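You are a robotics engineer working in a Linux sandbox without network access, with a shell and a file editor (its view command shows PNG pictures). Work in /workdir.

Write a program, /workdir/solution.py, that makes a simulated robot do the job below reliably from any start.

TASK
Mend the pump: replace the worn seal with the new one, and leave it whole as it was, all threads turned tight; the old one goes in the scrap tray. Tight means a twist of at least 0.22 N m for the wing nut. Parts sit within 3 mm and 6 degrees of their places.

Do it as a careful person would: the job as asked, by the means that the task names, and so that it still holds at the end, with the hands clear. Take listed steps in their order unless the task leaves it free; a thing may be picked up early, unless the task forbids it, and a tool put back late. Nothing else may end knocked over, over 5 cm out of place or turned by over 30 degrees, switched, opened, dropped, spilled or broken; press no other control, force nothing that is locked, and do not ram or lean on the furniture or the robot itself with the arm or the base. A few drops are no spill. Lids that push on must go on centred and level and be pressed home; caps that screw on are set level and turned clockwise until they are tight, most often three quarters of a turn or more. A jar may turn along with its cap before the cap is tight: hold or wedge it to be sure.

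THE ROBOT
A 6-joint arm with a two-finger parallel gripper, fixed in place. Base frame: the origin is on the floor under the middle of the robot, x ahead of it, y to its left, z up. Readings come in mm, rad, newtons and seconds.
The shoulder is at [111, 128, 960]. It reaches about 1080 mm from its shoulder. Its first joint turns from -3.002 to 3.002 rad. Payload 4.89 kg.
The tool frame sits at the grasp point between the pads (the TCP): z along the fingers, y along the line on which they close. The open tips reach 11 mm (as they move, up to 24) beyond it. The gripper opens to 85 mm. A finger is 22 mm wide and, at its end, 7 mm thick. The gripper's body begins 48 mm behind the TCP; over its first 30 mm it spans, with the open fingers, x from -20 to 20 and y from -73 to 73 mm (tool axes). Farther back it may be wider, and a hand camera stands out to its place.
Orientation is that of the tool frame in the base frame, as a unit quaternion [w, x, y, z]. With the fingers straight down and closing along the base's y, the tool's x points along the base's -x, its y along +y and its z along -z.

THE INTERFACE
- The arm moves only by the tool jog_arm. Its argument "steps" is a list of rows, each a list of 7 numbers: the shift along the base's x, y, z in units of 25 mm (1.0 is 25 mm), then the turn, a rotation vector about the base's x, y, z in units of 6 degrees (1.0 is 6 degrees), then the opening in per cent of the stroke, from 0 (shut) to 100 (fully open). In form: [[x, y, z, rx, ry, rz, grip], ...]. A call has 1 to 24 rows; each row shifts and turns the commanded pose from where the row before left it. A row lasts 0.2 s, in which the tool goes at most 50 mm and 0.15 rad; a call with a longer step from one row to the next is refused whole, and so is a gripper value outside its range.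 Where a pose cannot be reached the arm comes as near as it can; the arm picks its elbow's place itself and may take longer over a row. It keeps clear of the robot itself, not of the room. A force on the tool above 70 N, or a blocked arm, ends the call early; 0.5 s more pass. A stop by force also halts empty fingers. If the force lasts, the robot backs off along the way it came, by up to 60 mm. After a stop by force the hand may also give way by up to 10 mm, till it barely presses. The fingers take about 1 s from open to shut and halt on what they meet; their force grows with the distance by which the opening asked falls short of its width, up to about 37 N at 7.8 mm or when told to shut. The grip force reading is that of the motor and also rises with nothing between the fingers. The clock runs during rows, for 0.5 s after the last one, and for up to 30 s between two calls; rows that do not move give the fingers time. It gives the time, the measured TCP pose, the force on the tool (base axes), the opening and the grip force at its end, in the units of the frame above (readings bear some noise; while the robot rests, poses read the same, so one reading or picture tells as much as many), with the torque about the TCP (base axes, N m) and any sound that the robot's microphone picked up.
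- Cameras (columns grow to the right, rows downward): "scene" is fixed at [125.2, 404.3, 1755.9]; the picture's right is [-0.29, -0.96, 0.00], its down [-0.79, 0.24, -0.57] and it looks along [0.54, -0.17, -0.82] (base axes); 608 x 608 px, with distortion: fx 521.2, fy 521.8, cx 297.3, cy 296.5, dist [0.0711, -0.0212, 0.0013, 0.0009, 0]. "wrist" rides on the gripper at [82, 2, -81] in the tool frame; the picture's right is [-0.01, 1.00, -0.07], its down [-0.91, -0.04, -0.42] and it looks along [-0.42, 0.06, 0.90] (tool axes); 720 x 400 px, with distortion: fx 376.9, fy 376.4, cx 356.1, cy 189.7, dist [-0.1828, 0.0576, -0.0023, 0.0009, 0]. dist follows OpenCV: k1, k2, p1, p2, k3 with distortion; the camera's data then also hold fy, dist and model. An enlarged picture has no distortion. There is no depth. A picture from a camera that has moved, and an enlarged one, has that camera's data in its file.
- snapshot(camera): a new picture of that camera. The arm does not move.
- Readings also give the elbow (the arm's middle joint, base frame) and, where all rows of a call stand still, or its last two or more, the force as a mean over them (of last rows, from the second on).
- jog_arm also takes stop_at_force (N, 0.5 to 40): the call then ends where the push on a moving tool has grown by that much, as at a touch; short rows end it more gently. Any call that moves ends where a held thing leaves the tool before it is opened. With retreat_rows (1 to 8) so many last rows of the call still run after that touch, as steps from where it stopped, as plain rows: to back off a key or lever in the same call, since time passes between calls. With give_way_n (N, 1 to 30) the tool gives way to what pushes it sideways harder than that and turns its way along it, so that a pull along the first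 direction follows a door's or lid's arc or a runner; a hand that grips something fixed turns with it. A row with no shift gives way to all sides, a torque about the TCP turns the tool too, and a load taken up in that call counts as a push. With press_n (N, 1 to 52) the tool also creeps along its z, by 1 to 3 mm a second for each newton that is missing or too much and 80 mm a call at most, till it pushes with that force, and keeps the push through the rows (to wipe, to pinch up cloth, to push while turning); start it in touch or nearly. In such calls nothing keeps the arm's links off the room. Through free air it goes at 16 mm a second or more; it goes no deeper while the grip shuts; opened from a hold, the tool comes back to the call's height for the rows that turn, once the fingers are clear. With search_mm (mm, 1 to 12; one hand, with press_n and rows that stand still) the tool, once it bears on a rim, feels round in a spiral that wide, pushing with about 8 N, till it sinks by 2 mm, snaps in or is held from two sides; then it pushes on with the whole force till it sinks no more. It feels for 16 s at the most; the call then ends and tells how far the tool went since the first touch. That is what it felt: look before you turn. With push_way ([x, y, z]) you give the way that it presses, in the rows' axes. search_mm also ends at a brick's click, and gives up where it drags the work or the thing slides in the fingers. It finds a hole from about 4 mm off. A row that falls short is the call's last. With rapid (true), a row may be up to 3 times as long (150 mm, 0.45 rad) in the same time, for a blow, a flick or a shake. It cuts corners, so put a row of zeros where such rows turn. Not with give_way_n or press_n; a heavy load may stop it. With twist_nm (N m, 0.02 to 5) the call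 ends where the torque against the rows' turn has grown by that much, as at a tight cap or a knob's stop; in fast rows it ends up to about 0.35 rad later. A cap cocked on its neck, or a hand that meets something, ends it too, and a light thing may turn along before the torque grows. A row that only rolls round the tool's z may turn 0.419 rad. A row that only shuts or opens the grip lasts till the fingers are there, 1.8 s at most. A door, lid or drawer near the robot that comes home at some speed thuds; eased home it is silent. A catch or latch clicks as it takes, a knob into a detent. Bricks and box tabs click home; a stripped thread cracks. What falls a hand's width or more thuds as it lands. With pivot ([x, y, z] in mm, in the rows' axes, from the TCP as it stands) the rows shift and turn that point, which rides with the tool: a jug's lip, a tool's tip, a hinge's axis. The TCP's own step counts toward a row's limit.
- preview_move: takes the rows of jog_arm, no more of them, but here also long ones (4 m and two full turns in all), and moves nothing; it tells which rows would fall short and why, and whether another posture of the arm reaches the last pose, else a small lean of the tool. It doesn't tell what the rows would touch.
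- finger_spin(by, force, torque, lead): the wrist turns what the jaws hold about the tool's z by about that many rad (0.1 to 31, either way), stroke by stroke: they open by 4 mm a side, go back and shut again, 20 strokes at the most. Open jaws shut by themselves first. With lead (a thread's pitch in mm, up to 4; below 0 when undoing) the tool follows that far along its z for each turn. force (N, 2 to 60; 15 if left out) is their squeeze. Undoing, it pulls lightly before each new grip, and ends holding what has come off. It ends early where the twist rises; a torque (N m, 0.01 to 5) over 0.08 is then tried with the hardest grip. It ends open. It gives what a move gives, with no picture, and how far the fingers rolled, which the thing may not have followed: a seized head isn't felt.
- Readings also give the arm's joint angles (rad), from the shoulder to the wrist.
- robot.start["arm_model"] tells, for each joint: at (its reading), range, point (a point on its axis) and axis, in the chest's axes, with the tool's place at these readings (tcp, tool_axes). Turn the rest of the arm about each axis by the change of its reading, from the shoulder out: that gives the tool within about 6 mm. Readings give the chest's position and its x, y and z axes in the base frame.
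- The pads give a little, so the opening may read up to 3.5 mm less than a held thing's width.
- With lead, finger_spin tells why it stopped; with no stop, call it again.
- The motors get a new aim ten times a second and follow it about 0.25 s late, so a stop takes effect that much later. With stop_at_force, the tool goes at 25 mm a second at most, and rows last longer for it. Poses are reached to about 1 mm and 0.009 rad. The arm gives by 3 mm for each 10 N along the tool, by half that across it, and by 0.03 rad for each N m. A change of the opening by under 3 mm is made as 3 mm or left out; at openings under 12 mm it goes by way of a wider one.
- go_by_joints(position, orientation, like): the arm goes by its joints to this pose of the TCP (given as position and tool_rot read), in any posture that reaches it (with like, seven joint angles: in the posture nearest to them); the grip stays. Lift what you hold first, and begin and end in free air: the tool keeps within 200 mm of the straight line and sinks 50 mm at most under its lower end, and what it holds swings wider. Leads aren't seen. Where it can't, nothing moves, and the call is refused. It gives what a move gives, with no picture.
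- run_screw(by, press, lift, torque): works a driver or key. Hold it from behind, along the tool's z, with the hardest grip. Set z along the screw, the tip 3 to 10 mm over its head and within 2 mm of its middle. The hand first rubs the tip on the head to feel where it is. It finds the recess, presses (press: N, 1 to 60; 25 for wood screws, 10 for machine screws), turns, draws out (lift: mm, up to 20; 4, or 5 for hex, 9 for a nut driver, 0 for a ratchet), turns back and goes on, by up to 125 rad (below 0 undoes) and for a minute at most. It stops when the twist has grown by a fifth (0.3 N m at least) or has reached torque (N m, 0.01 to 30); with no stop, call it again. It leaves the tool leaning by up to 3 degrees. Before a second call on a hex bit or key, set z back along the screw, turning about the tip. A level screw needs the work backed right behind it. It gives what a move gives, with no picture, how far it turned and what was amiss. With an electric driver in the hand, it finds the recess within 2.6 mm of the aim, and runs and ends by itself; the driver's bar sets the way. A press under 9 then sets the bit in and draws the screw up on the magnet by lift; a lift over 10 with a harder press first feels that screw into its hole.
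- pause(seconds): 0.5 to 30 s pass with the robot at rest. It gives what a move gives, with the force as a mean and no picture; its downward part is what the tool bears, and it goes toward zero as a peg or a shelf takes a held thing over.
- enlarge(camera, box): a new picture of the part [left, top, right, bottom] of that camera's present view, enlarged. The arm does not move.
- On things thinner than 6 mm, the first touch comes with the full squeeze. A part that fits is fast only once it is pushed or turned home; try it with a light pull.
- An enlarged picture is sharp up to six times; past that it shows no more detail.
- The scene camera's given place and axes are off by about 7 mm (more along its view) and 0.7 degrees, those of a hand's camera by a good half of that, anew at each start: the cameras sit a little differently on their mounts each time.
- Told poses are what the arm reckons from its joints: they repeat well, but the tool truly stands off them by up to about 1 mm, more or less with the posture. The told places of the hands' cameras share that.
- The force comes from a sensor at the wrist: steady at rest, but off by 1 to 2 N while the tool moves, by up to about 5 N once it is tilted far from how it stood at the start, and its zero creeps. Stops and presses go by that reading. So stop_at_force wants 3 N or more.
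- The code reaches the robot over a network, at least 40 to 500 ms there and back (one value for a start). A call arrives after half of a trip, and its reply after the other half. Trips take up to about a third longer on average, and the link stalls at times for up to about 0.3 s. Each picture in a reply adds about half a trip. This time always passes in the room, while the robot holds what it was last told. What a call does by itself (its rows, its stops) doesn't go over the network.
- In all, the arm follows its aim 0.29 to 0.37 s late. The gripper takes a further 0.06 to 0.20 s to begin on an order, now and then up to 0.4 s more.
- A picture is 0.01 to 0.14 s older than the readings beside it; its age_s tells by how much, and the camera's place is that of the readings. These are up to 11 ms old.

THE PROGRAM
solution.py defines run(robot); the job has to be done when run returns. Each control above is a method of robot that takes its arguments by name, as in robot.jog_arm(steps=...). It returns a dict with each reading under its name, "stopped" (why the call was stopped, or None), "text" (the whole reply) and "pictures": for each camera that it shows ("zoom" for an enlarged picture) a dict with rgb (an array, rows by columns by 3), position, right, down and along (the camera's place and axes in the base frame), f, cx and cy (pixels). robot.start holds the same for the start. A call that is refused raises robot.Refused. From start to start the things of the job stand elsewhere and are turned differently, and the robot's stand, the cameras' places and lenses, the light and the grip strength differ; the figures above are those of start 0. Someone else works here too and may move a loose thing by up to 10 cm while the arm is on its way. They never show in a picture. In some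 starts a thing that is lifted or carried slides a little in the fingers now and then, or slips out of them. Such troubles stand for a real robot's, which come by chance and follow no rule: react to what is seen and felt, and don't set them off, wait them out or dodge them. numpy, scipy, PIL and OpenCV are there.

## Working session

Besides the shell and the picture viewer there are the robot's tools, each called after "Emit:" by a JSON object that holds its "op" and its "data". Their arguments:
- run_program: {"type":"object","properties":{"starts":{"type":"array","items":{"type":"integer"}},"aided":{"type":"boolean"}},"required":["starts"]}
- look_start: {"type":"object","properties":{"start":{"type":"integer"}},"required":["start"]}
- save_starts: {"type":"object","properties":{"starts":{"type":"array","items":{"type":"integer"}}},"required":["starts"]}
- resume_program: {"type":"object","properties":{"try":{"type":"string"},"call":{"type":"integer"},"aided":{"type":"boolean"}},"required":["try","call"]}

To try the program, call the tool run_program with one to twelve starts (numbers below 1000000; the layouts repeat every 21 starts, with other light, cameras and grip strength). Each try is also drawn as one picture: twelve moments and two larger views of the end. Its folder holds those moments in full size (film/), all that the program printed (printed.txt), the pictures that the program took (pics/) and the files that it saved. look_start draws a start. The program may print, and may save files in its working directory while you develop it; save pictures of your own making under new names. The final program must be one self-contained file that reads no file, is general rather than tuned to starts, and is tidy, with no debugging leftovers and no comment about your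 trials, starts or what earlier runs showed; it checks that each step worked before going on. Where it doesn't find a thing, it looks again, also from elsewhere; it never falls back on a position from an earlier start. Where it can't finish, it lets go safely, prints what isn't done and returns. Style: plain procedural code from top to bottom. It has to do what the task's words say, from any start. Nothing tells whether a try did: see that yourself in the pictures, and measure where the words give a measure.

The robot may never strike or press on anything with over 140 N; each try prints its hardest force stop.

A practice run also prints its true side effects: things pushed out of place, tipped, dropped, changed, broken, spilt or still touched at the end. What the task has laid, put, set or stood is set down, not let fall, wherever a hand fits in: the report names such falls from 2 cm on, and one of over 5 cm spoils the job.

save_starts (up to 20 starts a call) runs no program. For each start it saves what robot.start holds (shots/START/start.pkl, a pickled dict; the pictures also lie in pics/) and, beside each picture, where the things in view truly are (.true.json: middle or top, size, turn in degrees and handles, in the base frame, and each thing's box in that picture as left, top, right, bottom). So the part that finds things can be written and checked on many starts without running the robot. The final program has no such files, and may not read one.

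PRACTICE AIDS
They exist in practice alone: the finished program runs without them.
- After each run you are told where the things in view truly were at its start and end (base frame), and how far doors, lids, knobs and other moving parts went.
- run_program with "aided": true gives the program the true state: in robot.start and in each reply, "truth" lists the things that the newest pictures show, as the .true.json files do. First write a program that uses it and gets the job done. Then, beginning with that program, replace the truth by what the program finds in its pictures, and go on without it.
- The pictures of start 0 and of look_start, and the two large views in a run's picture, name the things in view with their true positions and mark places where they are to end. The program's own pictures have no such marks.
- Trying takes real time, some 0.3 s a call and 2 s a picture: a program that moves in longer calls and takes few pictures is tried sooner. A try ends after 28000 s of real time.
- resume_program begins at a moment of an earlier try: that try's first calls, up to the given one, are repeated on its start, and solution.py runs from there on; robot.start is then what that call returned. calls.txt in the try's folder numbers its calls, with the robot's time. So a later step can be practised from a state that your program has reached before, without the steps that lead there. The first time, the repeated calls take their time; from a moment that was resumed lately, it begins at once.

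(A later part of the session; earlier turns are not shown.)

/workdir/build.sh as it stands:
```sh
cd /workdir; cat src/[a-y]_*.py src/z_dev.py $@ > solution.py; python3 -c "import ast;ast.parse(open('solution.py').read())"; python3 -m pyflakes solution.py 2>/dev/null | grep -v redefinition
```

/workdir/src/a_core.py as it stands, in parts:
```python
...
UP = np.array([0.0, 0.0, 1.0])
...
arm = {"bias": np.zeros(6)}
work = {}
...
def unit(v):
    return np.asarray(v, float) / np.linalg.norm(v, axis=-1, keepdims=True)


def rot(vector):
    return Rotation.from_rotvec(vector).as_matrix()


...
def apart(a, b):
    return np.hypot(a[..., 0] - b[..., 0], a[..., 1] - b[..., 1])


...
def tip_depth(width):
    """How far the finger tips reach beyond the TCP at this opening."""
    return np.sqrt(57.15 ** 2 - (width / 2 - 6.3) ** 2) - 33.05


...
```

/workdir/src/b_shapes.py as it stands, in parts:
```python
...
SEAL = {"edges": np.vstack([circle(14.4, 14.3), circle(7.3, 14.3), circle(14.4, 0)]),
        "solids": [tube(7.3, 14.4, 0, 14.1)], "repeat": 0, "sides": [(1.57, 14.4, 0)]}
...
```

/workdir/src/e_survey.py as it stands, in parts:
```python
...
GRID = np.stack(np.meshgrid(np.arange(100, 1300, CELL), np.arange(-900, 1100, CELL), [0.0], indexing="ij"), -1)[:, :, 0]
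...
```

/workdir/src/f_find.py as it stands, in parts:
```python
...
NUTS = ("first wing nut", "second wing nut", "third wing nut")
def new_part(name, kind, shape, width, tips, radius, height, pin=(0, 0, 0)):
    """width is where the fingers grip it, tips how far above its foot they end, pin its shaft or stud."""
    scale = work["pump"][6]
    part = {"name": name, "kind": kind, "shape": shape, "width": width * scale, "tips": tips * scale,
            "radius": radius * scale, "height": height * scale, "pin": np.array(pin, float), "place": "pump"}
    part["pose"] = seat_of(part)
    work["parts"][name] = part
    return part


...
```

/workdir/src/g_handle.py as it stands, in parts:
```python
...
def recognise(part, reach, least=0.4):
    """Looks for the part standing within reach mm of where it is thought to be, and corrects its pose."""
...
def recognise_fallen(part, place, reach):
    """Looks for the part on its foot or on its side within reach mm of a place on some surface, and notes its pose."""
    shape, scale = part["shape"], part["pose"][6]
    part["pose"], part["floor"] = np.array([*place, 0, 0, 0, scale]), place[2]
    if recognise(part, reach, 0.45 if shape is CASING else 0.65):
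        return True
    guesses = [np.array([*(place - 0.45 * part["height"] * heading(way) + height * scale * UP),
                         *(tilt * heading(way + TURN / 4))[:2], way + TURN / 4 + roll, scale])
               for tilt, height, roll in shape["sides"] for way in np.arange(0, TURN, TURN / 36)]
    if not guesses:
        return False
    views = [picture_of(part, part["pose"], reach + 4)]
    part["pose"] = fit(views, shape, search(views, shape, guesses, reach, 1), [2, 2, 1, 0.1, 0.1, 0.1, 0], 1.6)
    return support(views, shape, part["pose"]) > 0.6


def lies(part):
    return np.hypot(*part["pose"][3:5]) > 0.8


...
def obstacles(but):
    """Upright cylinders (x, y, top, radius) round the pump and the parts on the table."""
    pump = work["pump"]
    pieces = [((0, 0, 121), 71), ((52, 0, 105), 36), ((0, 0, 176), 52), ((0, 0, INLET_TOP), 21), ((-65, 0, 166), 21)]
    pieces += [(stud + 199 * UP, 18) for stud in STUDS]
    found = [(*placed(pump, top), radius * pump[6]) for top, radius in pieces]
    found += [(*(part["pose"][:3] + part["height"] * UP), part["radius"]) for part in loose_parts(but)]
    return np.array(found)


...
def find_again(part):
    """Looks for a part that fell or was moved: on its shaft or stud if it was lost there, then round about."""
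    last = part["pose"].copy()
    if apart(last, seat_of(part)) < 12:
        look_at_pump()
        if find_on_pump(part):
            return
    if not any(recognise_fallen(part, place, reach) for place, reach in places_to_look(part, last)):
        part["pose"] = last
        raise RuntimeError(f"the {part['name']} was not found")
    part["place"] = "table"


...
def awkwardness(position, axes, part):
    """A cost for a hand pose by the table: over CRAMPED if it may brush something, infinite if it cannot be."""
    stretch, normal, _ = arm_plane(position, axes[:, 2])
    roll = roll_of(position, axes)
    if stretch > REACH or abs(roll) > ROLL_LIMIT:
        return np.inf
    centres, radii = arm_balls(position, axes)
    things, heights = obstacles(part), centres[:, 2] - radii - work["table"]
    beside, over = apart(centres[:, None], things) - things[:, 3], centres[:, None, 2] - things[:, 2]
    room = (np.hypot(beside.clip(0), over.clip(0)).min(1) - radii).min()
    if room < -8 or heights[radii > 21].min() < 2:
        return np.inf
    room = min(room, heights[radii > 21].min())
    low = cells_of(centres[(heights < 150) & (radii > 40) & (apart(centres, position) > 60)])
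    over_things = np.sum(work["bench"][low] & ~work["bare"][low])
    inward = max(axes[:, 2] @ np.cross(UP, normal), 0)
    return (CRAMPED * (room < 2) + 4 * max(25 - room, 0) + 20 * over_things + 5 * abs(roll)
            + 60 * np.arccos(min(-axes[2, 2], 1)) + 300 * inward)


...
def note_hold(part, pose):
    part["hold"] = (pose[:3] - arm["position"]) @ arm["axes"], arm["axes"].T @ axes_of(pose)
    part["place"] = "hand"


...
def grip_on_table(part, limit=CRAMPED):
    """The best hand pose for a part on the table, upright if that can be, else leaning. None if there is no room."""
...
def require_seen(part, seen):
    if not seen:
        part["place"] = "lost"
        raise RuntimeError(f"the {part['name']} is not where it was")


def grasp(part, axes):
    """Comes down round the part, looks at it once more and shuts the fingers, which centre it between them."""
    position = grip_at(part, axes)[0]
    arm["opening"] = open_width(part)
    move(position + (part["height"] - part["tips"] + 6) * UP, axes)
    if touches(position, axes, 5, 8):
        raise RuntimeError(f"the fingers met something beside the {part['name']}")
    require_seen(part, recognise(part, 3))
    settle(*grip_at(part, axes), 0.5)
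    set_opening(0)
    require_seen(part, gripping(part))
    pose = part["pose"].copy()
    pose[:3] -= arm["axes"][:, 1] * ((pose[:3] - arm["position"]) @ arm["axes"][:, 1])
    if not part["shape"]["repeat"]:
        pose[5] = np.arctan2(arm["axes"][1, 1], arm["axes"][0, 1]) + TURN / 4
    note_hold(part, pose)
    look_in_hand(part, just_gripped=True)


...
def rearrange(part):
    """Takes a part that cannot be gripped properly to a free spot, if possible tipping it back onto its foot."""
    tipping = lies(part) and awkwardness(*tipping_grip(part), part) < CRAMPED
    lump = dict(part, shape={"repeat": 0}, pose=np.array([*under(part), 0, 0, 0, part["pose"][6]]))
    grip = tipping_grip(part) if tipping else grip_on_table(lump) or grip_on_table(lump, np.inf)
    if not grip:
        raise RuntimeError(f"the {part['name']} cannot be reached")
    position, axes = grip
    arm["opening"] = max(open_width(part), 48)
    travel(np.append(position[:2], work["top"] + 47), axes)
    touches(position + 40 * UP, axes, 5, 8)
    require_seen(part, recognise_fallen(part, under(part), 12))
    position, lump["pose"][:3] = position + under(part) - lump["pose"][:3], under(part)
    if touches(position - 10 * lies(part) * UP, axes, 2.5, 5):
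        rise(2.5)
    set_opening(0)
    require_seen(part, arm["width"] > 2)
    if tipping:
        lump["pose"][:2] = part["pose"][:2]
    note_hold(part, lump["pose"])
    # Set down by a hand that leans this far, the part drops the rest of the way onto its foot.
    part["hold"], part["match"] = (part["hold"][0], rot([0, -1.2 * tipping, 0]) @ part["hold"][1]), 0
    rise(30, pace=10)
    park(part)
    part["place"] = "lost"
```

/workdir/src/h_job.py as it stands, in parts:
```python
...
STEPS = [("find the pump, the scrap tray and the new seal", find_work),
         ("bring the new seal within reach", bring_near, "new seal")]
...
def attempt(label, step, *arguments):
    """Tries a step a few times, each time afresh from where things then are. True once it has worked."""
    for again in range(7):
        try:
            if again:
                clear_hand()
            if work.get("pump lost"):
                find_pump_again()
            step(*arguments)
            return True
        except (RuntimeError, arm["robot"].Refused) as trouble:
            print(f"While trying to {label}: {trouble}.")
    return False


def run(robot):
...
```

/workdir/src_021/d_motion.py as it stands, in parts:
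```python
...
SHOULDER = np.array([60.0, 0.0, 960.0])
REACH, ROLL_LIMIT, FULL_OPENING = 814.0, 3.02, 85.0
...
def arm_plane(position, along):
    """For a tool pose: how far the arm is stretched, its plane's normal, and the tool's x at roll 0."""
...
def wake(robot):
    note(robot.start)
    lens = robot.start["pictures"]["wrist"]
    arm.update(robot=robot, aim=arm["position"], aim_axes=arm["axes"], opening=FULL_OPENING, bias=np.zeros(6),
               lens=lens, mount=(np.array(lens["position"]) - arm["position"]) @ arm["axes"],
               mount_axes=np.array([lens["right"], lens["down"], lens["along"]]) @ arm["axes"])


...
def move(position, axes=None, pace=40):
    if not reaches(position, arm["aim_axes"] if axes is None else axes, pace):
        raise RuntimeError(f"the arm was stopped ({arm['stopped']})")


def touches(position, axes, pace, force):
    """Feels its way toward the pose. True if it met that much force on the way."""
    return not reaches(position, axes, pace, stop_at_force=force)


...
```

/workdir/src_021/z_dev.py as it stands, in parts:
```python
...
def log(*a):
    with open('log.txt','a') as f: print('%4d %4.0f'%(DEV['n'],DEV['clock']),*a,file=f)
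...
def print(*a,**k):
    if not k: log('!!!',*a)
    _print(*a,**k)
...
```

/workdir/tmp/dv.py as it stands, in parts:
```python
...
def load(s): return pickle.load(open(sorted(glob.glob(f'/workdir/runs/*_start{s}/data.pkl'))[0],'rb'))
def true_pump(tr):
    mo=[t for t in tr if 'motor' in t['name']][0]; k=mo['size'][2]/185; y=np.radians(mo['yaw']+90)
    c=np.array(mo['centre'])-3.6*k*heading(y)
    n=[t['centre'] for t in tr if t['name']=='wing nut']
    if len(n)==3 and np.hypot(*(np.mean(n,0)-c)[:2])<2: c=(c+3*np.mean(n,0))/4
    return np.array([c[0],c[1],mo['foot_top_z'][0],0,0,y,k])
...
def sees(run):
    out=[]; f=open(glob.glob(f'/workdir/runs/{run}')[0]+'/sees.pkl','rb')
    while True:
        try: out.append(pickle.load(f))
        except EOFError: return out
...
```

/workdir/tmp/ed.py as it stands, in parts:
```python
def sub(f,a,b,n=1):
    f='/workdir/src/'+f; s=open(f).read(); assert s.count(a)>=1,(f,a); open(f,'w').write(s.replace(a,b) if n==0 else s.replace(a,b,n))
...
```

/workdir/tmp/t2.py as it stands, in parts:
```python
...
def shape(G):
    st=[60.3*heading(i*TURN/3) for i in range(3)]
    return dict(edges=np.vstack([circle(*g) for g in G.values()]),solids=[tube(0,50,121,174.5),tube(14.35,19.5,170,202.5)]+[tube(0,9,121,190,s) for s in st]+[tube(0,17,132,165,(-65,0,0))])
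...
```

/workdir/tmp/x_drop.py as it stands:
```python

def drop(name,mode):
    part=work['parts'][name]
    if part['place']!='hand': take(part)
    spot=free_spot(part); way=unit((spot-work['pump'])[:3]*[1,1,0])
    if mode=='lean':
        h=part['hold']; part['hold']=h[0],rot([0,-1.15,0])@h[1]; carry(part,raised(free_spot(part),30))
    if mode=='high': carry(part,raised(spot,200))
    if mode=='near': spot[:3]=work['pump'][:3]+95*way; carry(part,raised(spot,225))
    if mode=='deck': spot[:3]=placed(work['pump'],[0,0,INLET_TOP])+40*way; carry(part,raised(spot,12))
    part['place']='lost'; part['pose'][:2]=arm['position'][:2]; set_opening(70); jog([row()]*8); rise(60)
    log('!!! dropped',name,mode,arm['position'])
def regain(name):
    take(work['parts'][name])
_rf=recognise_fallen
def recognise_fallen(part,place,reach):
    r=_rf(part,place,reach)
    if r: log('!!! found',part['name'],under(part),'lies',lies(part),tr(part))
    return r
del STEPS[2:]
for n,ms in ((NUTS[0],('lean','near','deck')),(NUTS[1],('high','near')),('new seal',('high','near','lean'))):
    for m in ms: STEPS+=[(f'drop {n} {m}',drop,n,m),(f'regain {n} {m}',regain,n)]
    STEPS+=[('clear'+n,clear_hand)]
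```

```bash
cd /workdir && cat > tmp/e1.py <<'E'
exec(open('/workdir/tmp/ed.py').read())
sub('g_handle.py','''    if stretch > REACH or abs(roll) > ROLL_LIMIT:
''','''    # A hand that leans far across the forearm would meet it.
    if stretch > REACH or abs(roll) > ROLL_LIMIT or axes[:, 2] @ normal < -0.5:
''')
sub('g_handle.py','''round the pump and the parts on the table."""''','''round the pump, the parts on the table and what the fingers have felt."""''')
sub('g_handle.py','''    return np.array(found)
''','''    return np.array(found + but["felt"])
''')
sub('f_find.py','"place": "pump"}','"place": "pump", "felt": []}')
sub('g_handle.py','''    part["place"] = "hand"
''','''    part["place"], part["felt"] = "hand", []
''')
sub('g_handle.py','''def grasp(part, axes):''','''def come_down(part, position, axes):
    """Lowers the open fingers toward a part; where they meet something, the next try keeps away."""
    if touches(position, axes, 5, 8):
        tips = [arm["position"] + axes @ [0, side * (arm["width"] / 2 + 8), tip_depth(arm["width"])] for side in (1, -1)]
        part["felt"] += [(*tip, 0) for tip in tips]
        raise RuntimeError(f"the fingers met something beside the {part['name']}")


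def grasp(part, axes):''')
sub('g_handle.py','''    if touches(position, axes, 5, 8):
        raise RuntimeError(f"the fingers met something beside the {part['name']}")
    require_seen(part, recognise(part, 3))''','''    come_down(part, position, axes)
    require_seen(part, recognise(part, 3))''')
sub('g_handle.py','''    touches(position + 40 * UP, axes, 5, 8)
''','''    come_down(part, position + 40 * UP, axes)
''')
sub('g_handle.py','''    if touches(position - 10 * lies(part) * UP, axes, 2.5, 5):
''','''    come_down(part, position + 6 * UP, axes)
    if touches(position - 10 * lies(part) * UP, axes, 1.5, 5):
''')
sub('g_handle.py','''    if tipping:
        lump["pose"][:2] = part["pose"][:2]
    note_hold(part, lump["pose"])
    # Set down by a hand that leans this far, the part drops the rest of the way onto its foot.
    part["hold"], part["match"] = (part["hold"][0], rot([0, -1.2 * tipping, 0]) @ part["hold"][1]), 0
''','''    note_hold(part, lump["pose"])
    part["match"] = 0
    if tipping:
        # From its side a part is tipped until it drops onto its foot; a nut on its wings first goes onto its side.
        lean = 1.2 if np.hypot(*part["pose"][3:5]) < 1.83 else 0.55
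        note_hold(part, np.append(part["pose"][:2], lump["pose"][2:]))
        part["hold"] = part["hold"][0], rot([0, -lean, 0]) @ part["hold"][1]
''')
sub('g_handle.py','part["pose"]) > 0.6\n','part["pose"]) > 0.65\n')
sub('g_handle.py','''        part["pose"] = last
''','''        part["pose"], work["pump lost"] = last, True
''')
sub('d_motion.py','''        raise RuntimeError(f"the arm was stopped''','''        arm["knocks"] += 1
        raise RuntimeError(f"the arm was stopped''')
sub('d_motion.py','''               lens=lens, mount=''','''               knocks=0, lens=lens, mount=''')
sub('h_job.py','''            print(f"While trying to {label}: {trouble}.")
''','''            print(f"While trying to {label}: {trouble}.")
        if arm["knocks"] > 1:
            break
''')
E
python3 tmp/e1.py; cat > tmp/t1.py <<'E'
exec(open('/workdir/tmp/dv.py').read())
for s in range(40):
    T=[]
    for f in glob.glob(f'/workdir/shots/{s}/pics/*.true.json'):
        j=json.load(open(f)); T+=j if isinstance(j,list) else j['things']
    work.clear(); work['pump']=true_pump([t for t in T if 'motor' in t['name']]); work.update(table=work['pump'][2],parts={},bare=np.ones(GRID.shape[:2],bool),bench=np.ones(GRID.shape[:2],bool))
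    p=new_part("new seal", "seal", SEAL, 28.8, 2.5, 15, 14.3); t=[t for t in T if t['name']=='new seal'][0]; p['pose'][:3]=[*t['centre'][:2],work['table']+2]; p['place']='table'
    g=grip_on_table(p)
    if g is None: print(s,s%21,'NONE',apart(p['pose'],SHOULDER),apart(p['pose'],work['pump']),grip_on_table(p,np.inf) is not None)
    elif g[1][2,2]>-0.9999: print(s,s%21,'lean %.0f across %.2f cost %.0f'%(np.degrees(np.arccos(-g[1][2,2])),g[1][:,2]@arm_plane(g[0],g[1][:,2])[1],awkwardness(*g,p)))
E
python3 tmp/t1.py
```

```text
3 3 lean 60 across 0.87 cost 71
4 4 lean 11 across -0.00 cost 12
8 8 lean 6 across 0.03 cost 7
9 9 lean 14 across -0.01 cost 15
13 13 lean 32 across -0.03 cost 33
15 15 lean 9 across 0.12 cost 55
16 16 lean 6 across -0.00 cost 6
17 17 lean 54 across 0.64 cost 70
24 3 lean 60 across 0.87 cost 71
25 4 lean 11 across -0.00 cost 12
29 8 lean 6 across 0.03 cost 7
30 9 lean 14 across -0.01 cost 15
34 13 lean 32 across -0.03 cost 33
36 15 lean 9 across 0.12 cost 55
37 16 lean 6 across -0.00 cost 6
38 17 lean 54 across 0.64 cost 70
```

```bash
cd /workdir && cat > tmp/t1.py <<'E'
exec(open('/workdir/tmp/dv.py').read())
from multiprocessing import Pool
def go(s):
    rng=np.random.default_rng(s); T=[]; out=[]
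    for f in glob.glob(f'/workdir/shots/{s}/pics/*.true.json'):
        j=json.load(open(f)); T+=j if isinstance(j,list) else j['things']
    P=true_pump([t for t in T if 'motor' in t['name']]); t=np.array([t for t in T if t['name']=='new seal'][0]['centre']); off=(t-P[:3])*[1,1,0]
    w=unit((P[:3]-SHOULDER)*[1,1,0]); info='%d r=%.0f off=(%.0f,%.0f)'%(s,apart(P,SHOULDER),off@w,off@np.cross(UP,w))
    for i in range(25):
        work.clear(); work['pump']=P.copy(); work['pump'][:3]+=w*rng.uniform(-40,40); work['pump'][6]=rng.uniform(.89,1.04); work['pump'][5]+=rng.uniform(-1,1)
        work.update(table=P[2],parts={},bare=np.ones(GRID.shape[:2],bool),bench=np.ones(GRID.shape[:2],bool))
        p=new_part("new seal", "seal", SEAL, 28.8, 2.5, 15, 14.3); p['pose'][:3]=work['pump'][:3]+rot(UP*rng.uniform(-.3,.3))@off*rng.uniform(.88,1.12)+2*UP; p['place']='table'
        if grip_on_table(p) is None: o=p['pose'][:3]-work['pump'][:3]; out.append((round(apart(work['pump'],SHOULDER)),round(o@w),round(o@np.cross(UP,w)),grip_on_table(p,np.inf) is not None))
    return info,out
for r in Pool(8).map(go,range(21)): print(*r)
E
nproc; OMP_NUM_THREADS=1 python3 tmp/t1.py
```

```text
2
0 r=685 off=(188,-196) []
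1 r=829 off=(-21,-238) []
2 r=857 off=(-52,-210) []
3 r=783 off=(195,26) [(809, 183, 62, False), (804, 180, 65, True), (819, 201, 67, False)]
4 r=856 off=(63,-302) []
5 r=850 off=(16,-157) []
6 r=760 off=(85,-354) []
7 r=770 off=(108,-213) []
8 r=732 off=(204,-59) []
9 r=766 off=(172,-272) []
10 r=834 off=(12,-126) []
11 r=811 off=(-42,-233) []
12 r=743 off=(75,-168) []
13 r=736 off=(277,-235) [(772, 364, -180, False), (741, 358, -156, False), (755, 326, -220, False)]
14 r=835 off=(-6,-247) []
15 r=732 off=(217,27) []
16 r=788 off=(86,-342) []
17 r=829 off=(225,-74) [(809, 256, -5, False), (854, 237, -101, False), (825, 245, -50, False), (858, 239, -18, False), (859, 227, -79, False), (863, 230, -89, False), (850, 247, -49, False)]
18 r=787 off=(100,-195) []
19 r=751 off=(60,-227) []
20 r=817 off=(-31,-373) []
```

```bash
cd /workdir && python3 - <<'E'
s=open('tmp/x_drop.py').read()
s=s[:s.index('del STEPS')]+'''
del STEPS[2:]
for n,ms in ((NUTS[0],('lean','near')),(NUTS[1],('high','deck')),(NUTS[2],('lean',)),('casing',('high',)),('impeller',('high',)),('spring',('high','lean','deck'))):
    for m in ms: STEPS+=[(f'drop {n} {m}',drop,n,m),(f'regain {n} {m}',regain,n)]
    STEPS+=[('clear'+n,clear_hand)]
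_p2=print
def print(*a,**k): _p2(a[0][:110],**k)
'''
open('tmp/x_drop.py','w').write(s)
E
sh build.sh tmp/x_drop.py; python3 -c "import solution"
```

```text
(no output)
```

Emit:
{"op": "run_program", "data": {"starts": [12,13,15,16,17,18,19,20], "aided": true}}

```text
start 12: the program ran to its end; ended at 1649 s after 822 calls; force stops 0; side effects: pp spring is still touched; picture: runs/023_start12/film.png
truly, at the start (base frame, mm): pool pump motor middle [713.0, 358.0, 818.0], turned -114.0 degrees; new seal middle [857.0, 248.0, 744.0], turned 156.0 degrees; pump casing middle [705.0, 361.0, 880.0], turned -114.0 degrees; wing nut middle [759.0, 338.0, 902.0], turned 22.0 degrees; wing nut middle [704.0, 412.0, 902.0], turned -84.0 degrees; wing nut middle [667.0, 327.0, 901.0], turned -114.0 degrees; tray top [500.0, 639.0, 739.0], turned -41.0 degrees
truly, at the end (base frame, mm): pool pump motor middle [713.0, 358.0, 818.0], turned -114.0 degrees; seal spring middle [186.0, 818.0, 809.0], turned 30.0 degrees; brass impeller middle [665.0, 613.0, 745.0], turned -59.0 degrees; pump casing middle [912.0, 104.0, 773.0], turned -90.0 degrees; bearing box middle [117.0, 735.0, 744.0], turned -65.0 degrees; carbon brush box middle [260.0, 903.0, 744.0], turned 9.0 degrees; white mailer right inner wall middle [69.0, 839.0, 737.0], turned to 0.0 degrees (shut 90.0, open 0.0); white mailer right wall top middle [43.0, 861.0, 737.0], turned to 0.0 degrees (shut 90.0, open 0.0); white mailer right outer wall middle [16.0, 883.0, 737.0], turned to 0.0 degrees (shut 90.0, open 0.0); white mailer right back ear middle [68.0, 959.0, 737.0], turned to 0.0 degrees (shut 90.0, open 0.0); white mailer right lid wing middle [118.0, 1039.0, 737.0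], turned to 0.0 degrees (shut 90.0, open 0.0); white mailer right front ear middle [-48.0, 817.0, 737.0], turned to -0.0 degrees (shut 90.0, open 0.0); white mailer back wall middle [-26.0, 1038.0, 737.0], turned to -0.0 degrees (shut 90.0, open 0.0); white mailer middle [-85.0, 966.0, 737.0], turned -39.0 degrees; white mailer lid middle [32.0, 1108.0, 737.0], turned to -0.0 degrees (shut 90.0, open 0.0); white mailer front wall middle [-143.0, 894.0, 737.0], turned to 0.0 degrees (shut 90.0, open 0.0)
truly, parts that move: white mailer right inner wall turns from 90 (shut) to 0 (open) degrees: 0 at the start, 0 to 0 on the way, 0 at the end; white mailer right wall top turns from 90 (shut) to 0 (open) degrees: 0 at the start, 0 to 0 on the way, 0 at the end; white mailer right outer wall turns from 90 (shut) to 0 (open) degrees: 0 at the start, 0 to 0 on the way, 0 at the end; white mailer right back ear turns from 90 (shut) to 0 (open) degrees: 0 at the start, 0 to 0 on the way, 0 at the end; white mailer right lid wing turns from 90 (shut) to 0 (open) degrees: 0 at the start, 0 to 0 on the way, 0 at the end; white mailer right front ear turns from 90 (shut) to 0 (open) degrees: -0 at the start, -0 to -0 on the way, -0 at the end; white mailer back wall turns from 90 (shut) to 0 (open) degrees: -0 at the start, -0 to -0 on the way, -0 at the end; white mailer lid turns from 90 (shut) to 0 (open) degrees: -0 at the start, -0 to -0 on the way, -0 at the end
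While trying to regain first wing nut lean: the first wing nut does not get back on its foot.
While trying to regain spring lean: something is in the way of the spring.
While trying to regain spring lean: something is in the way of the spring.
While trying to regain spring lean: something is in the way of the spring.
While trying to regain spring lean: something is in the way of the spring.
While trying to regain spring lean: something is in the way of the spring.
While trying to regain spring lean: something is in the way of the spring.
While trying to regain spring lean: something is in the way of the spring.
While trying to get the hand clear: something is in the way of the spring.
While trying to get the hand clear: something is in the way of the spring.
While trying to get the hand clear: something is in the way of the spring.
While trying to get the hand clear: something is in the way of the spring.
While trying to get the hand clear: something is in the way of the spring.
While trying to get the hand clear: something is in the way of the spring.
While trying to get the hand clear: there is no room to put the spring down.
Not done: regain spring lean; drop spring deck; regain spring deck; clearspring.

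start 13: the program ran to its end; ended at 795 s after 410 calls; force stops 0; side effects: none; picture: runs/023_start13/film.png
truly, at the start (base frame, mm): pool pump motor middle [763.0, 229.0, 833.0], turned -45.0 degrees; new seal middle [1097.0, 88.0, 758.0], turned 43.0 degrees; pump casing middle [757.0, 224.0, 897.0], turned -45.0 degrees; wing nut middle [799.0, 266.0, 918.0], turned -45.0 degrees; wing nut middle [708.0, 241.0, 918.0], turned -45.0 degrees; wing nut middle [774.0, 174.0, 918.0], turned -45.0 degrees; tray top [649.0, 499.0, 754.0], turned -30.0 degrees
truly, at the end (base frame, mm): pool pump motor middle [763.0, 229.0, 833.0], turned -45.0 degrees; new seal middle [649.0, 312.0, 756.0], turned 59.0 degrees; pump casing middle [757.0, 224.0, 897.0], turned -45.0 degrees; wing nut middle [775.0, 421.0, 756.0], turned 95.0 degrees; wing nut middle [768.0, 420.0, 758.0], turned -85.0 degrees; wing nut middle [774.0, 174.0, 918.0], turned -45.0 degrees; tray top [649.0, 499.0, 754.0], turned -30.0 degrees; scrap tray middle [649.0, 499.0, 762.0], turned -30.0 degrees
While trying to drop first wing nut near: the first wing nut slipped out of the fingers.
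While trying to regain second wing nut high: the second wing nut is not where it was.
While trying to regain second wing nut high: the second wing nut is not where it was.
While trying to regain second wing nut high: the second wing nut is not where it was.
While trying to regain second wing nut high: the second wing nut is not where it was.
While trying to regain second wing nut high: the second wing nut is not where it was.
While trying to regain second wing nut high: the second wing nut is not where it was.
While trying to regain second wing nut high: the second wing nut is not where it was.
Not done: regain second wing nut high; drop second wing nut deck; regain second wing nut deck; clearsecond win

start 15: the program ran to its end; ended at 435 s after 266 calls; force stops 0; side effects: pp nut1 was turned back after it was tightened; picture: runs/023_start15/film.png
truly, at the start (base frame, mm): pool pump motor middle [791.0, -22.0, 831.0], turned 4.0 degrees; new seal middle [1009.0, -6.0, 746.0], turned -100.0 degrees; pump casing middle [792.0, -31.0, 901.0], turned 4.0 degrees; wing nut middle [788.0, 35.0, 927.0], turned 33.0 degrees; wing nut middle [741.0, -60.0, 928.0], turned 19.0 degrees; wing nut middle [847.0, -53.0, 927.0], turned 147.0 degrees; tray top [721.0, 380.0, 741.0], turned -77.0 degrees
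truly, at the end (base frame, mm): pool pump motor middle [793.0, -23.0, 831.0], turned 3.0 degrees; new seal middle [700.0, 80.0, 744.0], turned -159.0 degrees; seal spring middle [793.0, -26.0, 884.0], turned 4.0 degrees; brass impeller middle [793.0, -27.0, 902.0], turned 3.0 degrees; pump casing middle [794.0, -33.0, 901.0], turned 3.0 degrees; wing nut middle [742.0, -60.0, 928.0], turned 83.0 degrees; wing nut middle [848.0, -54.0, 927.0], turned 155.0 degrees; tray top [721.0, 380.0, 741.0], turned -77.0 degrees; seal card middle [1018.0, 11.0, 738.0], turned -21.0 degrees; pump leaflet middle [1156.0, 127.0, 879.0], turned -62.0 degrees
While trying to regain first wing nut near: the first wing nut slipped out of the fingers.
While trying to regain first wing nut near: the first wing nut slipped out of the fingers.
While trying to regain first wing nut near: the first wing nut slipped out of the fingers.
While trying to regain first wing nut near: the first wing nut slipped out of the fingers.
While trying to regain first wing nut near: the first wing nut slipped out of the fingers.
While trying to regain first wing nut near: the first wing nut slipped out of the fingers.
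While trying to regain first wing nut near: the first wing nut slipped out of the fingers.
Not done: regain first wing nut near; clearfirst wing nut; drop second wing nut high; regain second wing nut h

start 16: the program ran to its end; ended at 1527 s after 935 calls; force stops 0; side effects: none; picture: runs/023_start16/film.png
truly, at the start (base frame, mm): pool pump motor middle [812.0, -248.0, 832.0], turned -119.0 degrees; new seal middle [784.0, -598.0, 753.0], turned -74.0 degrees; pump casing middle [805.0, -244.0, 898.0], turned -119.0 degrees; wing nut middle [859.0, -274.0, 922.0], turned -18.0 degrees; wing nut middle [808.0, -189.0, 922.0], turned -46.0 degrees; wing nut middle [760.0, -276.0, 920.0], turned -119.0 degrees; tray top [918.0, -53.0, 748.0], turned -90.0 degrees
truly, at the end (base frame, mm): pool pump motor middle [812.0, -248.0, 832.0], turned -119.0 degrees; new seal middle [765.0, -112.0, 751.0], turned -54.0 degrees; pump casing middle [805.0, -244.0, 898.0], turned -119.0 degrees; wing nut middle [744.0, -401.0, 754.0], turned 135.0 degrees; wing nut middle [698.0, 20.0, 754.0], turned 161.0 degrees; wing nut middle [760.0, -276.0, 920.0], turned -119.0 degrees; tray top [922.0, -55.0, 748.0], turned -90.0 degrees
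truly, parts that move: white mailer right inner wall turns from 90 (shut) to 0 (open) degrees: 0 at the start, 0 to 0 on the way, 0 at the end; white mailer right wall top turns from 90 (shut) to 0 (open) degrees: 0 at the start, 0 to 0 on the way, 0 at the end; white mailer right back ear turns from 90 (shut) to 0 (open) degrees: 0 at the start, 0 to 0 on the way, 0 at the end; white mailer right outer wall turns from 90 (shut) to 0 (open) degrees: 0 at the start, 0 to 0 on the way, 0 at the end; white mailer right lid wing turns from 90 (shut) to 0 (open) degrees: 0 at the start, 0 to 0 on the way, 0 at the end; white mailer right front ear turns from 90 (shut) to 0 (open) degrees: -0 at the start, -0 to -0 on the way, -0 at the end; white mailer back wall turns from 90 (shut) to 0 (open) degrees: -0 at the start, -0 to -0 on the way, -0 at the end
While trying to regain second wing nut high: the second wing nut is not where it was.
While trying to regain second wing nut high: the second wing nut is not where it was.
While trying to regain second wing nut high: the second wing nut was not found.
While trying to regain second wing nut high: the second wing nut was not found.
While trying to regain second wing nut high: the second wing nut was not found.
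While trying to regain second wing nut high: the second wing nut was not found.
While trying to regain second wing nut high: the second wing nut was not found.
Not done: regain second wing nut high; drop second wing nut deck; regain second wing nut deck; clearsecond win

start 17: the program ran to its end; ended at 827 s after 466 calls; force stops 0; side effects: pp nut2 was turned back after it was tightened; picture: runs/023_start17/film.png
truly, at the start (base frame, mm): pool pump motor middle [866.0, 198.0, 839.0], turned -5.0 degrees; new seal middle [1102.0, 175.0, 756.0], turned -172.0 degrees; pump casing middle [865.0, 189.0, 908.0], turned -5.0 degrees; wing nut middle [871.0, 254.0, 932.0], turned -5.0 degrees; wing nut middle [811.0, 169.0, 933.0], turned 79.0 degrees; wing nut middle [915.0, 160.0, 933.0], turned -79.0 degrees; tray top [784.0, 354.0, 751.0], turned 77.0 degrees
truly, at the end (base frame, mm): pool pump motor middle [869.0, 195.0, 839.0], turned -6.0 degrees; new seal middle [728.0, 229.0, 754.0], turned -158.0 degrees; brass impeller middle [869.0, 191.0, 909.0], turned -6.0 degrees; pump casing middle [869.0, 186.0, 908.0], turned -6.0 degrees; wing nut middle [640.0, 357.0, 757.0], turned 15.0 degrees; wing nut middle [869.0, 107.0, 754.0], turned 177.0 degrees; wing nut middle [918.0, 156.0, 933.0], turned -44.0 degrees; tray top [785.0, 354.0, 751.0], turned 77.0 degrees; seal card middle [1108.0, 172.0, 748.0], turned -70.0 degrees; scrap tray middle [785.0, 354.0, 759.0], turned 77.0 degrees; pump leaflet middle [1120.0, 427.0, 875.0], turned -48.0 degrees
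While trying to drop first wing nut near: the first wing nut slipped out of the fingers.
While trying to regain first wing nut near: the fingers met something beside the first wing nut.
While trying to regain second wing nut deck: the second wing nut slipped out of the fingers.
While trying to regain second wing nut deck: the second wing nut slipped out of the fingers.
While trying to regain second wing nut deck: the second wing nut slipped out of the fingers.
While trying to regain second wing nut deck: the second wing nut slipped out of the fingers.
While trying to regain second wing nut deck: the second wing nut slipped out of the fingers.
While trying to regain second wing nut deck: the second wing nut is not where it was.
While trying to regain second wing nut deck: the second wing nut slipped out of the fingers.
Not done: regain second wing nut deck; clearsecond wing nut; drop third wing nut lean; regain third wing nut l

start 18: the program ran to its end; ended at 744 s after 370 calls; force stops 0; side effects: pp tray was pushed out of place; picture: runs/023_start18/film.png
truly, at the start (base frame, mm): pool pump motor middle [826.0, -194.0, 822.0], turned -86.0 degrees; new seal middle [871.0, -408.0, 746.0], turned -63.0 degrees; brass impeller middle [822.0, -195.0, 887.0], turned -86.0 degrees; pump casing middle [817.0, -195.0, 886.0], turned -86.0 degrees; wing nut middle [878.0, -191.0, 909.0], turned 137.0 degrees; wing nut middle [792.0, -148.0, 908.0], turned 2.0 degrees; wing nut middle [798.0, -244.0, 908.0], turned -86.0 degrees; tray top [905.0, 142.0, 741.0], turned -99.0 degrees
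truly, at the end (base frame, mm): pool pump motor middle [863.0, -202.0, 822.0], turned -74.0 degrees; new seal middle [871.0, -408.0, 746.0], turned -63.0 degrees; brass impeller middle [859.0, -203.0, 887.0], turned -74.0 degrees; pump casing middle [855.0, -204.0, 886.0], turned -74.0 degrees; wing nut middle [771.0, -64.0, 747.0], turned -15.0 degrees; wing nut middle [870.0, -131.0, 747.0], turned -158.0 degrees; wing nut middle [846.0, -257.0, 908.0], turned -74.0 degrees; tray top [808.0, 16.0, 741.0], turned -80.0 degrees; scrap tray middle [808.0, 16.0, 749.0], turned -80.0 degrees
While trying to drop second wing nut high: the pump is not where it was.
While trying to regain second wing nut high: the second wing nut is not where it was.
While trying to regain second wing nut high: the second wing nut is not where it was.
While trying to regain second wing nut high: the second wing nut is not where it was.
While trying to regain second wing nut high: the second wing nut is not where it was.
While trying to regain second wing nut high: the second wing nut is not where it was.
While trying to regain second wing nut high: the fingers met something beside the second wing nut.
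While trying to regain second wing nut high: the second wing nut is not where it was.
Not done: regain second wing nut high; drop second wing nut deck; regain second wing nut deck; clearsecond win

start 19: the program ran to its end; ended at 1081 s after 633 calls; force stops 0; side effects: none; picture: runs/023_start19/film.png
truly, at the start (base frame, mm): pool pump motor middle [696.0, 403.0, 824.0], turned -11.0 degrees; new seal middle [867.0, 239.0, 748.0], turned -123.0 degrees; pump casing middle [694.0, 395.0, 888.0], turned -11.0 degrees; wing nut middle [705.0, 454.0, 911.0], turned 17.0 degrees; wing nut middle [643.0, 381.0, 911.0], turned -124.0 degrees; wing nut middle [737.0, 364.0, 910.0], turned -11.0 degrees; tray top [504.0, 646.0, 743.0], turned -33.0 degrees
truly, at the end (base frame, mm): pool pump motor middle [696.0, 403.0, 824.0], turned -11.0 degrees; new seal middle [867.0, 239.0, 748.0], turned -123.0 degrees; seal spring middle [728.0, 252.0, 752.0], turned 165.0 degrees; pump casing middle [437.0, 464.0, 777.0], turned -45.0 degrees; wing nut middle [552.0, 407.0, 749.0], turned -151.0 degrees; worn seal middle [695.0, 400.0, 859.0], turned -11.0 degrees; tray top [504.0, 646.0, 743.0], turned -33.0 degrees; seal card middle [880.0, 254.0, 740.0], turned -6.0 degrees; pump leaflet middle [986.0, 566.0, 868.0], turned -39.0 degrees
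While trying to regain first wing nut lean: the first wing nut is not where it was.
While trying to regain second wing nut deck: the fingers met something beside the second wing nut.
While trying to regain spring lean: the spring is not where it was.
While trying to regain spring lean: the spring is not where it was.
While trying to regain spring lean: the spring is not where it was.
While trying to regain spring lean: the spring is not where it was.
While trying to regain spring lean: the spring is not where it was.
While trying to regain spring lean: the spring is not where it was.
While trying to regain spring lean: the spring is not where it was.
Not done: regain spring lean; drop spring deck; regain spring deck; clearspring.

start 20: the program ran to its end; ended at 1090 s after 603 calls; force stops 0; side effects: none; picture: runs/023_start20/film.png
truly, at the start (base frame, mm): pool pump motor middle [731.0, 471.0, 831.0], turned -101.0 degrees; new seal middle [918.0, 149.0, 749.0], turned -49.0 degrees; pump casing middle [722.0, 473.0, 899.0], turned -101.0 degrees; wing nut middle [785.0, 461.0, 922.0], turned -101.0 degrees; wing nut middle [709.0, 528.0, 922.0], turned -101.0 degrees; wing nut middle [689.0, 428.0, 922.0], turned -101.0 degrees; tray top [545.0, 613.0, 744.0], turned -40.0 degrees
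truly, at the end (base frame, mm): pool pump motor middle [731.0, 471.0, 831.0], turned -101.0 degrees; new seal middle [922.0, 146.0, 749.0], turned -50.0 degrees; seal spring middle [829.0, 64.0, 747.0], turned 13.0 degrees; brass impeller middle [493.0, 460.0, 751.0], turned -60.0 degrees; pump casing middle [791.0, 208.0, 781.0], turned -90.0 degrees; wing nut middle [592.0, 435.0, 751.0], turned 30.0 degrees; wing nut middle [680.0, 339.0, 751.0], turned 45.0 degrees; wing nut middle [785.0, 335.0, 751.0], turned 75.0 degrees; worn seal middle [728.0, 472.0, 868.0], turned -101.0 degrees; tray top [546.0, 614.0, 744.0], turned -40.0 degrees; seal card middle [922.0, 131.0, 741.0], turned -34.0 degrees
truly, parts that move: white mailer right inner wall turns from 90 (shut) to 0 (open) degrees: 0 at the start, 0 to 0 on the way, 0 at the end; white mailer right wall top turns from 90 (shut) to 0 (open) degrees: 0 at the start, 0 to 0 on the way, 0 at the end; white mailer right back ear turns from 90 (shut) to 0 (open) degrees: 0 at the start, 0 to 0 on the way, 0 at the end; white mailer right outer wall turns from 90 (shut) to 0 (open) degrees: 0 at the start, 0 to 0 on the way, 0 at the end
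While trying to regain spring lean: something is in the way of the spring.
While trying to regain spring lean: something is in the way of the spring.
While trying to regain spring lean: something is in the way of the spring.
While trying to regain spring lean: something is in the way of the spring.
While trying to regain spring lean: something is in the way of the spring.
While trying to regain spring lean: something is in the way of the spring.
While trying to regain spring lean: something is in the way of the spring.
Not done: regain spring lean; drop spring deck; regain spring deck; clearspring.
```

```bash
cd /workdir && cat > tmp/D <<'E'
#!/bin/bash
grep -E '!!! |set_opening<rearr' /workdir/runs/${1/_/_start}/log.txt | sed -E 's/ +/ /g; s/set_opening<rearr[a-z<]* /GRIP/; s/F \[.*\] w/w/; s/ ?wing nut//g; s/!!! //; s/While trying to [^:]*://; s/\.0,/,/g; s/(\.[0-9])[0-9]/\1/g' | cut -c1-110 | awk -v a=$2 -v b=$3 '$1>=a && $1<=b {$2="";print}'
E
chmod +x tmp/D; echo == 12; tmp/D 023_12 0 200; echo == 13;  tmp/D 023_13 300 360; echo == 15; tmp/D 023_15 120 200; echo == 16; tmp/D 023_16 230 420
```

```text
== 12
== 13
== 15
== 16
```

```bash
cd /workdir && ls runs | tail -9; ls runs/023_start12; ls runs/023_start13 | head -30; du -sh runs; df -h . | tail -1
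```

```text
022_start19
023_start12
023_start13
023_start15
023_start16
023_start17
023_start18
023_start19
023_start20
calls.txt
ck01.pkl
ck02.pkl
ck03.pkl
ck04.pkl
ck05.pkl
ck06.pkl
ck07.pkl
ck08.pkl
ck09.pkl
ck10.pkl
ck11.pkl
ck12.pkl
ck13.pkl
ck14.pkl
ck15.pkl
ck16.pkl
ck17.pkl
ck18.pkl
ck19.pkl
ck20.pkl
ck21.pkl
ck22.pkl
ck23.pkl
ck24.pkl
ck28.pkl
film
film.png
log.txt
pics
printed.txt
sees.pkl
solution.py
v
calls.txt
ck01.pkl
ck02.pkl
ck03.pkl
ck04.pkl
ck05.pkl
ck06.pkl
ck07.pkl
ck08.pkl
ck28.pkl
film
film.png
log.txt
pics
printed.txt
sees.pkl
solution.py
v
2.7G	runs
/dev/vda        252G  4.2G   77G   6% /
```

```bash
cd /workdir && grep -cE '!!! ' runs/023_start12/log.txt; bash -x tmp/D 023_12 0 200 2>&1 | head -8 | cut -c1-200; grep -E '!!! ' runs/023_start12/log.txt | head -3
```

```text
0
+ sed -E 's/ +/ /g; s/set_opening<rearr[a-z<]* /GRIP/; s/F \[.*\] w/w/; s/ ?wing nut//g; s/!!! //; s/While trying to [^:]*://; s/\.0,/,/g; s/(\.[0-9])[0-9]/\1/g'
+ grep -E '!!! |set_opening<rearr' /workdir/runs/023_start12/log.txt
+ awk -v a=0 -v b=200 '$1>=a && $1<=b {$2="";print}'
+ cut -c1-110
```

```bash
cd /workdir && ls -la runs/023_start12 | head -40; wc runs/023_start*/log.txt; ls runs/023_start12/pics | wc -l; ls runs/023_start12/v | wc -l; head -c 300 runs/023_start12/log.txt
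```

```text
total 33188
drwxr-xr-x  5 agent agent    4096 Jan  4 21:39 .
drwxr-xr-x 65 agent agent    4096 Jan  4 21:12 ..
-rw-r--r--  1 agent agent   16636 Jan  1  1970 calls.txt
-rw-r--r--  1 agent agent 1220560 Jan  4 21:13 ck01.pkl
-rw-r--r--  1 agent agent 1220560 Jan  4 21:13 ck02.pkl
-rw-r--r--  1 agent agent 1220822 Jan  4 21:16 ck03.pkl
-rw-r--r--  1 agent agent 1220853 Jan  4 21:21 ck04.pkl
-rw-r--r--  1 agent agent 1220853 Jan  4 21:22 ck05.pkl
-rw-r--r--  1 agent agent 1220853 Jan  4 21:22 ck06.pkl
-rw-r--r--  1 agent agent 1220865 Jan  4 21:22 ck07.pkl
-rw-r--r--  1 agent agent 1221033 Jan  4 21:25 ck08.pkl
-rw-r--r--  1 agent agent 1221054 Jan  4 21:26 ck09.pkl
-rw-r--r--  1 agent agent 1221054 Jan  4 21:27 ck10.pkl
-rw-r--r--  1 agent agent 1221054 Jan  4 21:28 ck11.pkl
-rw-r--r--  1 agent agent 1221069 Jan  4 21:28 ck12.pkl
-rw-r--r--  1 agent agent 1221237 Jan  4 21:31 ck13.pkl
-rw-r--r--  1 agent agent 1221258 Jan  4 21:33 ck14.pkl
-rw-r--r--  1 agent agent 1221273 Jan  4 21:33 ck15.pkl
-rw-r--r--  1 agent agent 1221441 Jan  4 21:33 ck16.pkl
-rw-r--r--  1 agent agent 1221462 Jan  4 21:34 ck17.pkl
-rw-r--r--  1 agent agent 1221477 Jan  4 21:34 ck18.pkl
-rw-r--r--  1 agent agent 1221645 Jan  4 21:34 ck19.pkl
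-rw-r--r--  1 agent agent 1221666 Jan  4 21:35 ck20.pkl
-rw-r--r--  1 agent agent 1221681 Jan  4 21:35 ck21.pkl
-rw-r--r--  1 agent agent 1221849 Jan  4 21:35 ck22.pkl
-rw-r--r--  1 agent agent 1221870 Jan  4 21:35 ck23.pkl
-rw-r--r--  1 agent agent 1221870 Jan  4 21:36 ck24.pkl
-rw-r--r--  1 agent agent 1222006 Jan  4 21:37 ck28.pkl
drwxr-xr-x  2 agent agent    4096 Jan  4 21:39 film
-rw-r--r--  1 agent agent 1122735 Jan  1  1970 film.png
-rw-r--r--  1 agent agent    9450 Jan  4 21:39 log.txt
drwxr-xr-x  2 agent agent   20480 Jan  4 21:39 pics
-rw-r--r--  1 agent agent    1227 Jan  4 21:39 printed.txt
-rw-r--r--  1 agent agent 2088889 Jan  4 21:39 sees.pkl
-rw-r--r--  1 agent agent   74050 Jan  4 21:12 solution.py
drwxr-xr-x  2 agent agent    4096 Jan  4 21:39 v
  945  1890  9450 runs/023_start12/log.txt
  455   910  4550 runs/023_start13/log.txt
  297   594  2970 runs/023_start15/log.txt
  918  1836  9180 runs/023_start16/log.txt
  524  1048  5240 runs/023_start17/log.txt
  407   814  4070 runs/023_start18/log.txt
  726  1452  7260 runs/023_start19/log.txt
  704  1408  7040 runs/023_start20/log.txt
 4976  9952 49760 total
458
227
   1    1
   2    6
   4    9
   6   12
   8   14
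  10   17
  12   20
  13   20
  13   20
  13   20
  14   27
  15   27
  16   32
  17   32
  18   36
  19   36
  20   39
  21   39
  22   43
  23   43
  24   46
  25   46
  25   46
  25   46
  25   46
  26   53
  27   55
  28   59
  29   60
  30   63
```

```bash
cd /workdir && sed -i '/^_p2=print/d; /^def print/d' tmp/x_drop.py && cat > tmp/H.py <<'E'
exec(open('/workdir/tmp/dv.py').read())
for a in sys.argv[1:]:
    r,lo,hi=a.split(':'); r=r.replace('_','_start'); print('==',r)
    for n,name,sh,p,s in sees(r):
        if int(lo)<=n<=int(hi) and s>0.62 and name in('NUT','SPRING'):
            pic,P,R,w,b,T=pickle.load(open(f'/workdir/runs/{r}/v/{n:03d}.pkl','rb'))
            c=[t for t in T if ('nut' if name=='NUT' else 'spring') in t['name'] and 'centre' in t]; t=min(c,key=lambda t:np.linalg.norm(np.array(t['centre'])-p[:3])) if c else {}
            m=[t['centre'] for t in T if 'motor' in t['name']]
            print(n,name[:3],'%.2f'%s,np.round(p[:3]).astype(int),'tilt%.0f'%np.degrees(np.hypot(*p[3:5])),'T',np.array(t.get('centre',[0])).astype(int),t.get('tilt'),'r=%.0f'%apart(np.array(m[0]),p) if m else '','hand z%.0f ln%.0f w%.0f'%(P[2],np.degrees(np.arccos(-R[2,2])),w))
E
python3 tmp/H.py 023_12:70:200 023_13:255:330 023_15:135:200 023_16:200:330 023_17:300:400 023_18:200:290
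```

```text
== 023_start12
77 NUT 0.91 [782 236 743] tilt91 T [785 245 742] 90 r=140 hand z987 ln0 w85
82 NUT 0.82 [782 237 742] tilt88 T [785 245 742] 90 r=140 hand z803 ln0 w48
100 NUT 0.73 [607 467 742] tilt94 T [610 458 742] 90 r=152 hand z986 ln0 w85
105 NUT 0.77 [607 467 743] tilt87 T [610 458 742] 90 r=152 hand z802 ln0 w48
121 NUT 0.64 [617 461 743] tilt94 T [613 452 742] 90 r=140 hand z987 ln0 w85
141 NUT 0.80 [618 458 743] tilt91 T [613 452 742] 90 r=138 hand z987 ln0 w85
146 NUT 0.80 [619 459 741] tilt93 T [613 452 742] 90 r=138 hand z802 ln0 w48
162 NUT 0.76 [611 464 743] tilt95 T [605 457 742] 90 r=147 hand z987 ln0 w85
167 NUT 0.83 [612 463 741] tilt94 T [605 457 742] 90 r=146 hand z803 ln0 w48
183 NUT 0.78 [615 461 743] tilt93 T [608 455 742] 90 r=142 hand z987 ln0 w85
188 NUT 0.86 [615 459 741] tilt90 T [608 455 742] 90 r=141 hand z803 ln0 w48
== 023_start13
260 NUT 0.99 [707 242 909] tilt0 T [708 241 918] 0 r=57 hand z970 ln0 w30
299 NUT 0.99 [708 241 933] tilt0 T [707 241 941] 0 r=56 hand z959 ln0 w12
309 NUT 0.64 [610 568 761] tilt117 T [679 351 758] 76 r=372 hand z1005 ln0 w85
321 NUT 0.65 [658 321 757] tilt90 T [679 351 758] 76 r=140 hand z1004 ln0 w85
== 023_start15
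136 NUT 0.88 [741 -62 915] tilt0 T [741 -60 928] 0 r=64 hand z1014 ln0 w85
139 NUT 0.98 [741 -61 915] tilt0 T [741 -60 928] 0 r=63 hand z981 ln0 w48
149 NUT 0.64 [770  68 737] tilt0 T [770  68 747] 0 r=93 hand z1014 ln0 w85
157 NUT 0.96 [848 -53 915] tilt0 T [846 -53 927] 0 r=65 hand z1014 ln0 w85
160 NUT 0.91 [847 -53 915] tilt0 T [846 -53 927] 0 r=64 hand z982 ln0 w48
177 NUT 0.84 [847 -54 915] tilt0 T [847 -53 927] 0 r=64 hand z1013 ln0 w85
180 NUT 0.97 [848 -53 915] tilt0 T [847 -53 927] 0 r=64 hand z981 ln0 w48
197 NUT 0.86 [847 -54 915] tilt0 T [847 -53 927] 0 r=64 hand z1013 ln0 w85
200 NUT 0.96 [848 -53 915] tilt0 T [847 -53 927] 0 r=64 hand z982 ln0 w48
== 023_start16
214 NUT 1.00 [ 809 -190  936] tilt0 T [ 809 -190  945] 0 r=58 hand z962 ln0 w13
277 NUT 0.63 [880 -48 756] tilt123 T [698  20 754] 180 r=211 hand z1180 ln6 w85
281 NUT 0.65 [880 -39 756] tilt123 T [698  20 754] 180 r=220 hand z1180 ln6 w85
301 NUT 0.67 [916 315 756] tilt124 T [698  20 754] 180 r=573 hand z1179 ln6 w85
306 NUT 0.63 [917 311 755] tilt123 T [698  20 754] 180 r=569 hand z808 ln0 w48
== 023_start17
300 NUT 0.97 [813 168 945] tilt0 T [811 169 954] 0 r=61 hand z971 ln0 w13
309 NUT 0.95 [670 276 747] tilt0 T [669 276 757] 0 r=211 hand z1019 ln0 w85
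312 NUT 0.92 [669 276 747] tilt0 T [669 276 757] 0 r=212 hand z824 ln0 w45
315 NUT 0.94 [669 276 747] tilt0 T [669 276 757] 0 r=212 hand z773 ln0 w31
319 NUT 0.97 [669 276 747] tilt0 T [669 276 757] 0 r=212 hand z774 ln0 w14
337 NUT 0.69 [915 159 921] tilt0 T [915 160 933] 0 r=63 hand z1019 ln0 w85
340 NUT 0.94 [915 159 921] tilt0 T [915 160 933] 0 r=63 hand z987 ln0 w48
357 NUT 0.84 [915 159 921] tilt0 T [915 160 933] 0 r=63 hand z1019 ln1 w85
360 NUT 0.97 [915 159 921] tilt0 T [915 160 933] 0 r=63 hand z988 ln0 w48
377 NUT 0.80 [916 158 921] tilt0 T [916 159 933] 0 r=63 hand z1019 ln1 w85
380 NUT 0.92 [916 158 921] tilt0 T [916 159 933] 0 r=63 hand z987 ln0 w48
398 NUT 0.83 [916 157 921] tilt0 T [916 158 933] 0 r=62 hand z1019 ln1 w85
== 023_start18
226 NUT 0.66 [852 109 736] tilt0 T [771 -64 747] 0 r=311 hand z994 ln0 w85
229 NUT 0.69 [855 121 736] tilt0 T [771 -64 747] 0 r=323 hand z811 ln0 w45
241 NUT 0.67 [868  79 736] tilt0 T [771 -64 747] 0 r=281 hand z994 ln0 w85
244 NUT 0.66 [874  78 736] tilt0 T [771 -64 747] 0 r=280 hand z812 ln0 w45
247 NUT 0.78 [874  78 736] tilt0 T [771 -64 747] 0 r=280 hand z764 ln0 w31
262 NUT 0.68 [919  66 736] tilt0 T [771 -64 747] 0 r=274 hand z992 ln0 w85
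265 NUT 0.71 [920  66 736] tilt0 T [771 -64 747] 0 r=274 hand z812 ln0 w45
268 NUT 0.73 [918  66 736] tilt0 T [771 -64 747] 0 r=274 hand z763 ln0 w31
275 NUT 0.68 [853 109 736] tilt0 T [771 -64 747] 0 r=311 hand z993 ln0 w85
278 NUT 0.74 [854 121 736] tilt0 T [771 -64 747] 0 r=323 hand z812 ln0 w45
281 NUT 0.73 [855 123 736] tilt0 T [771 -64 747] 0 r=325 hand z763 ln0 w30
```

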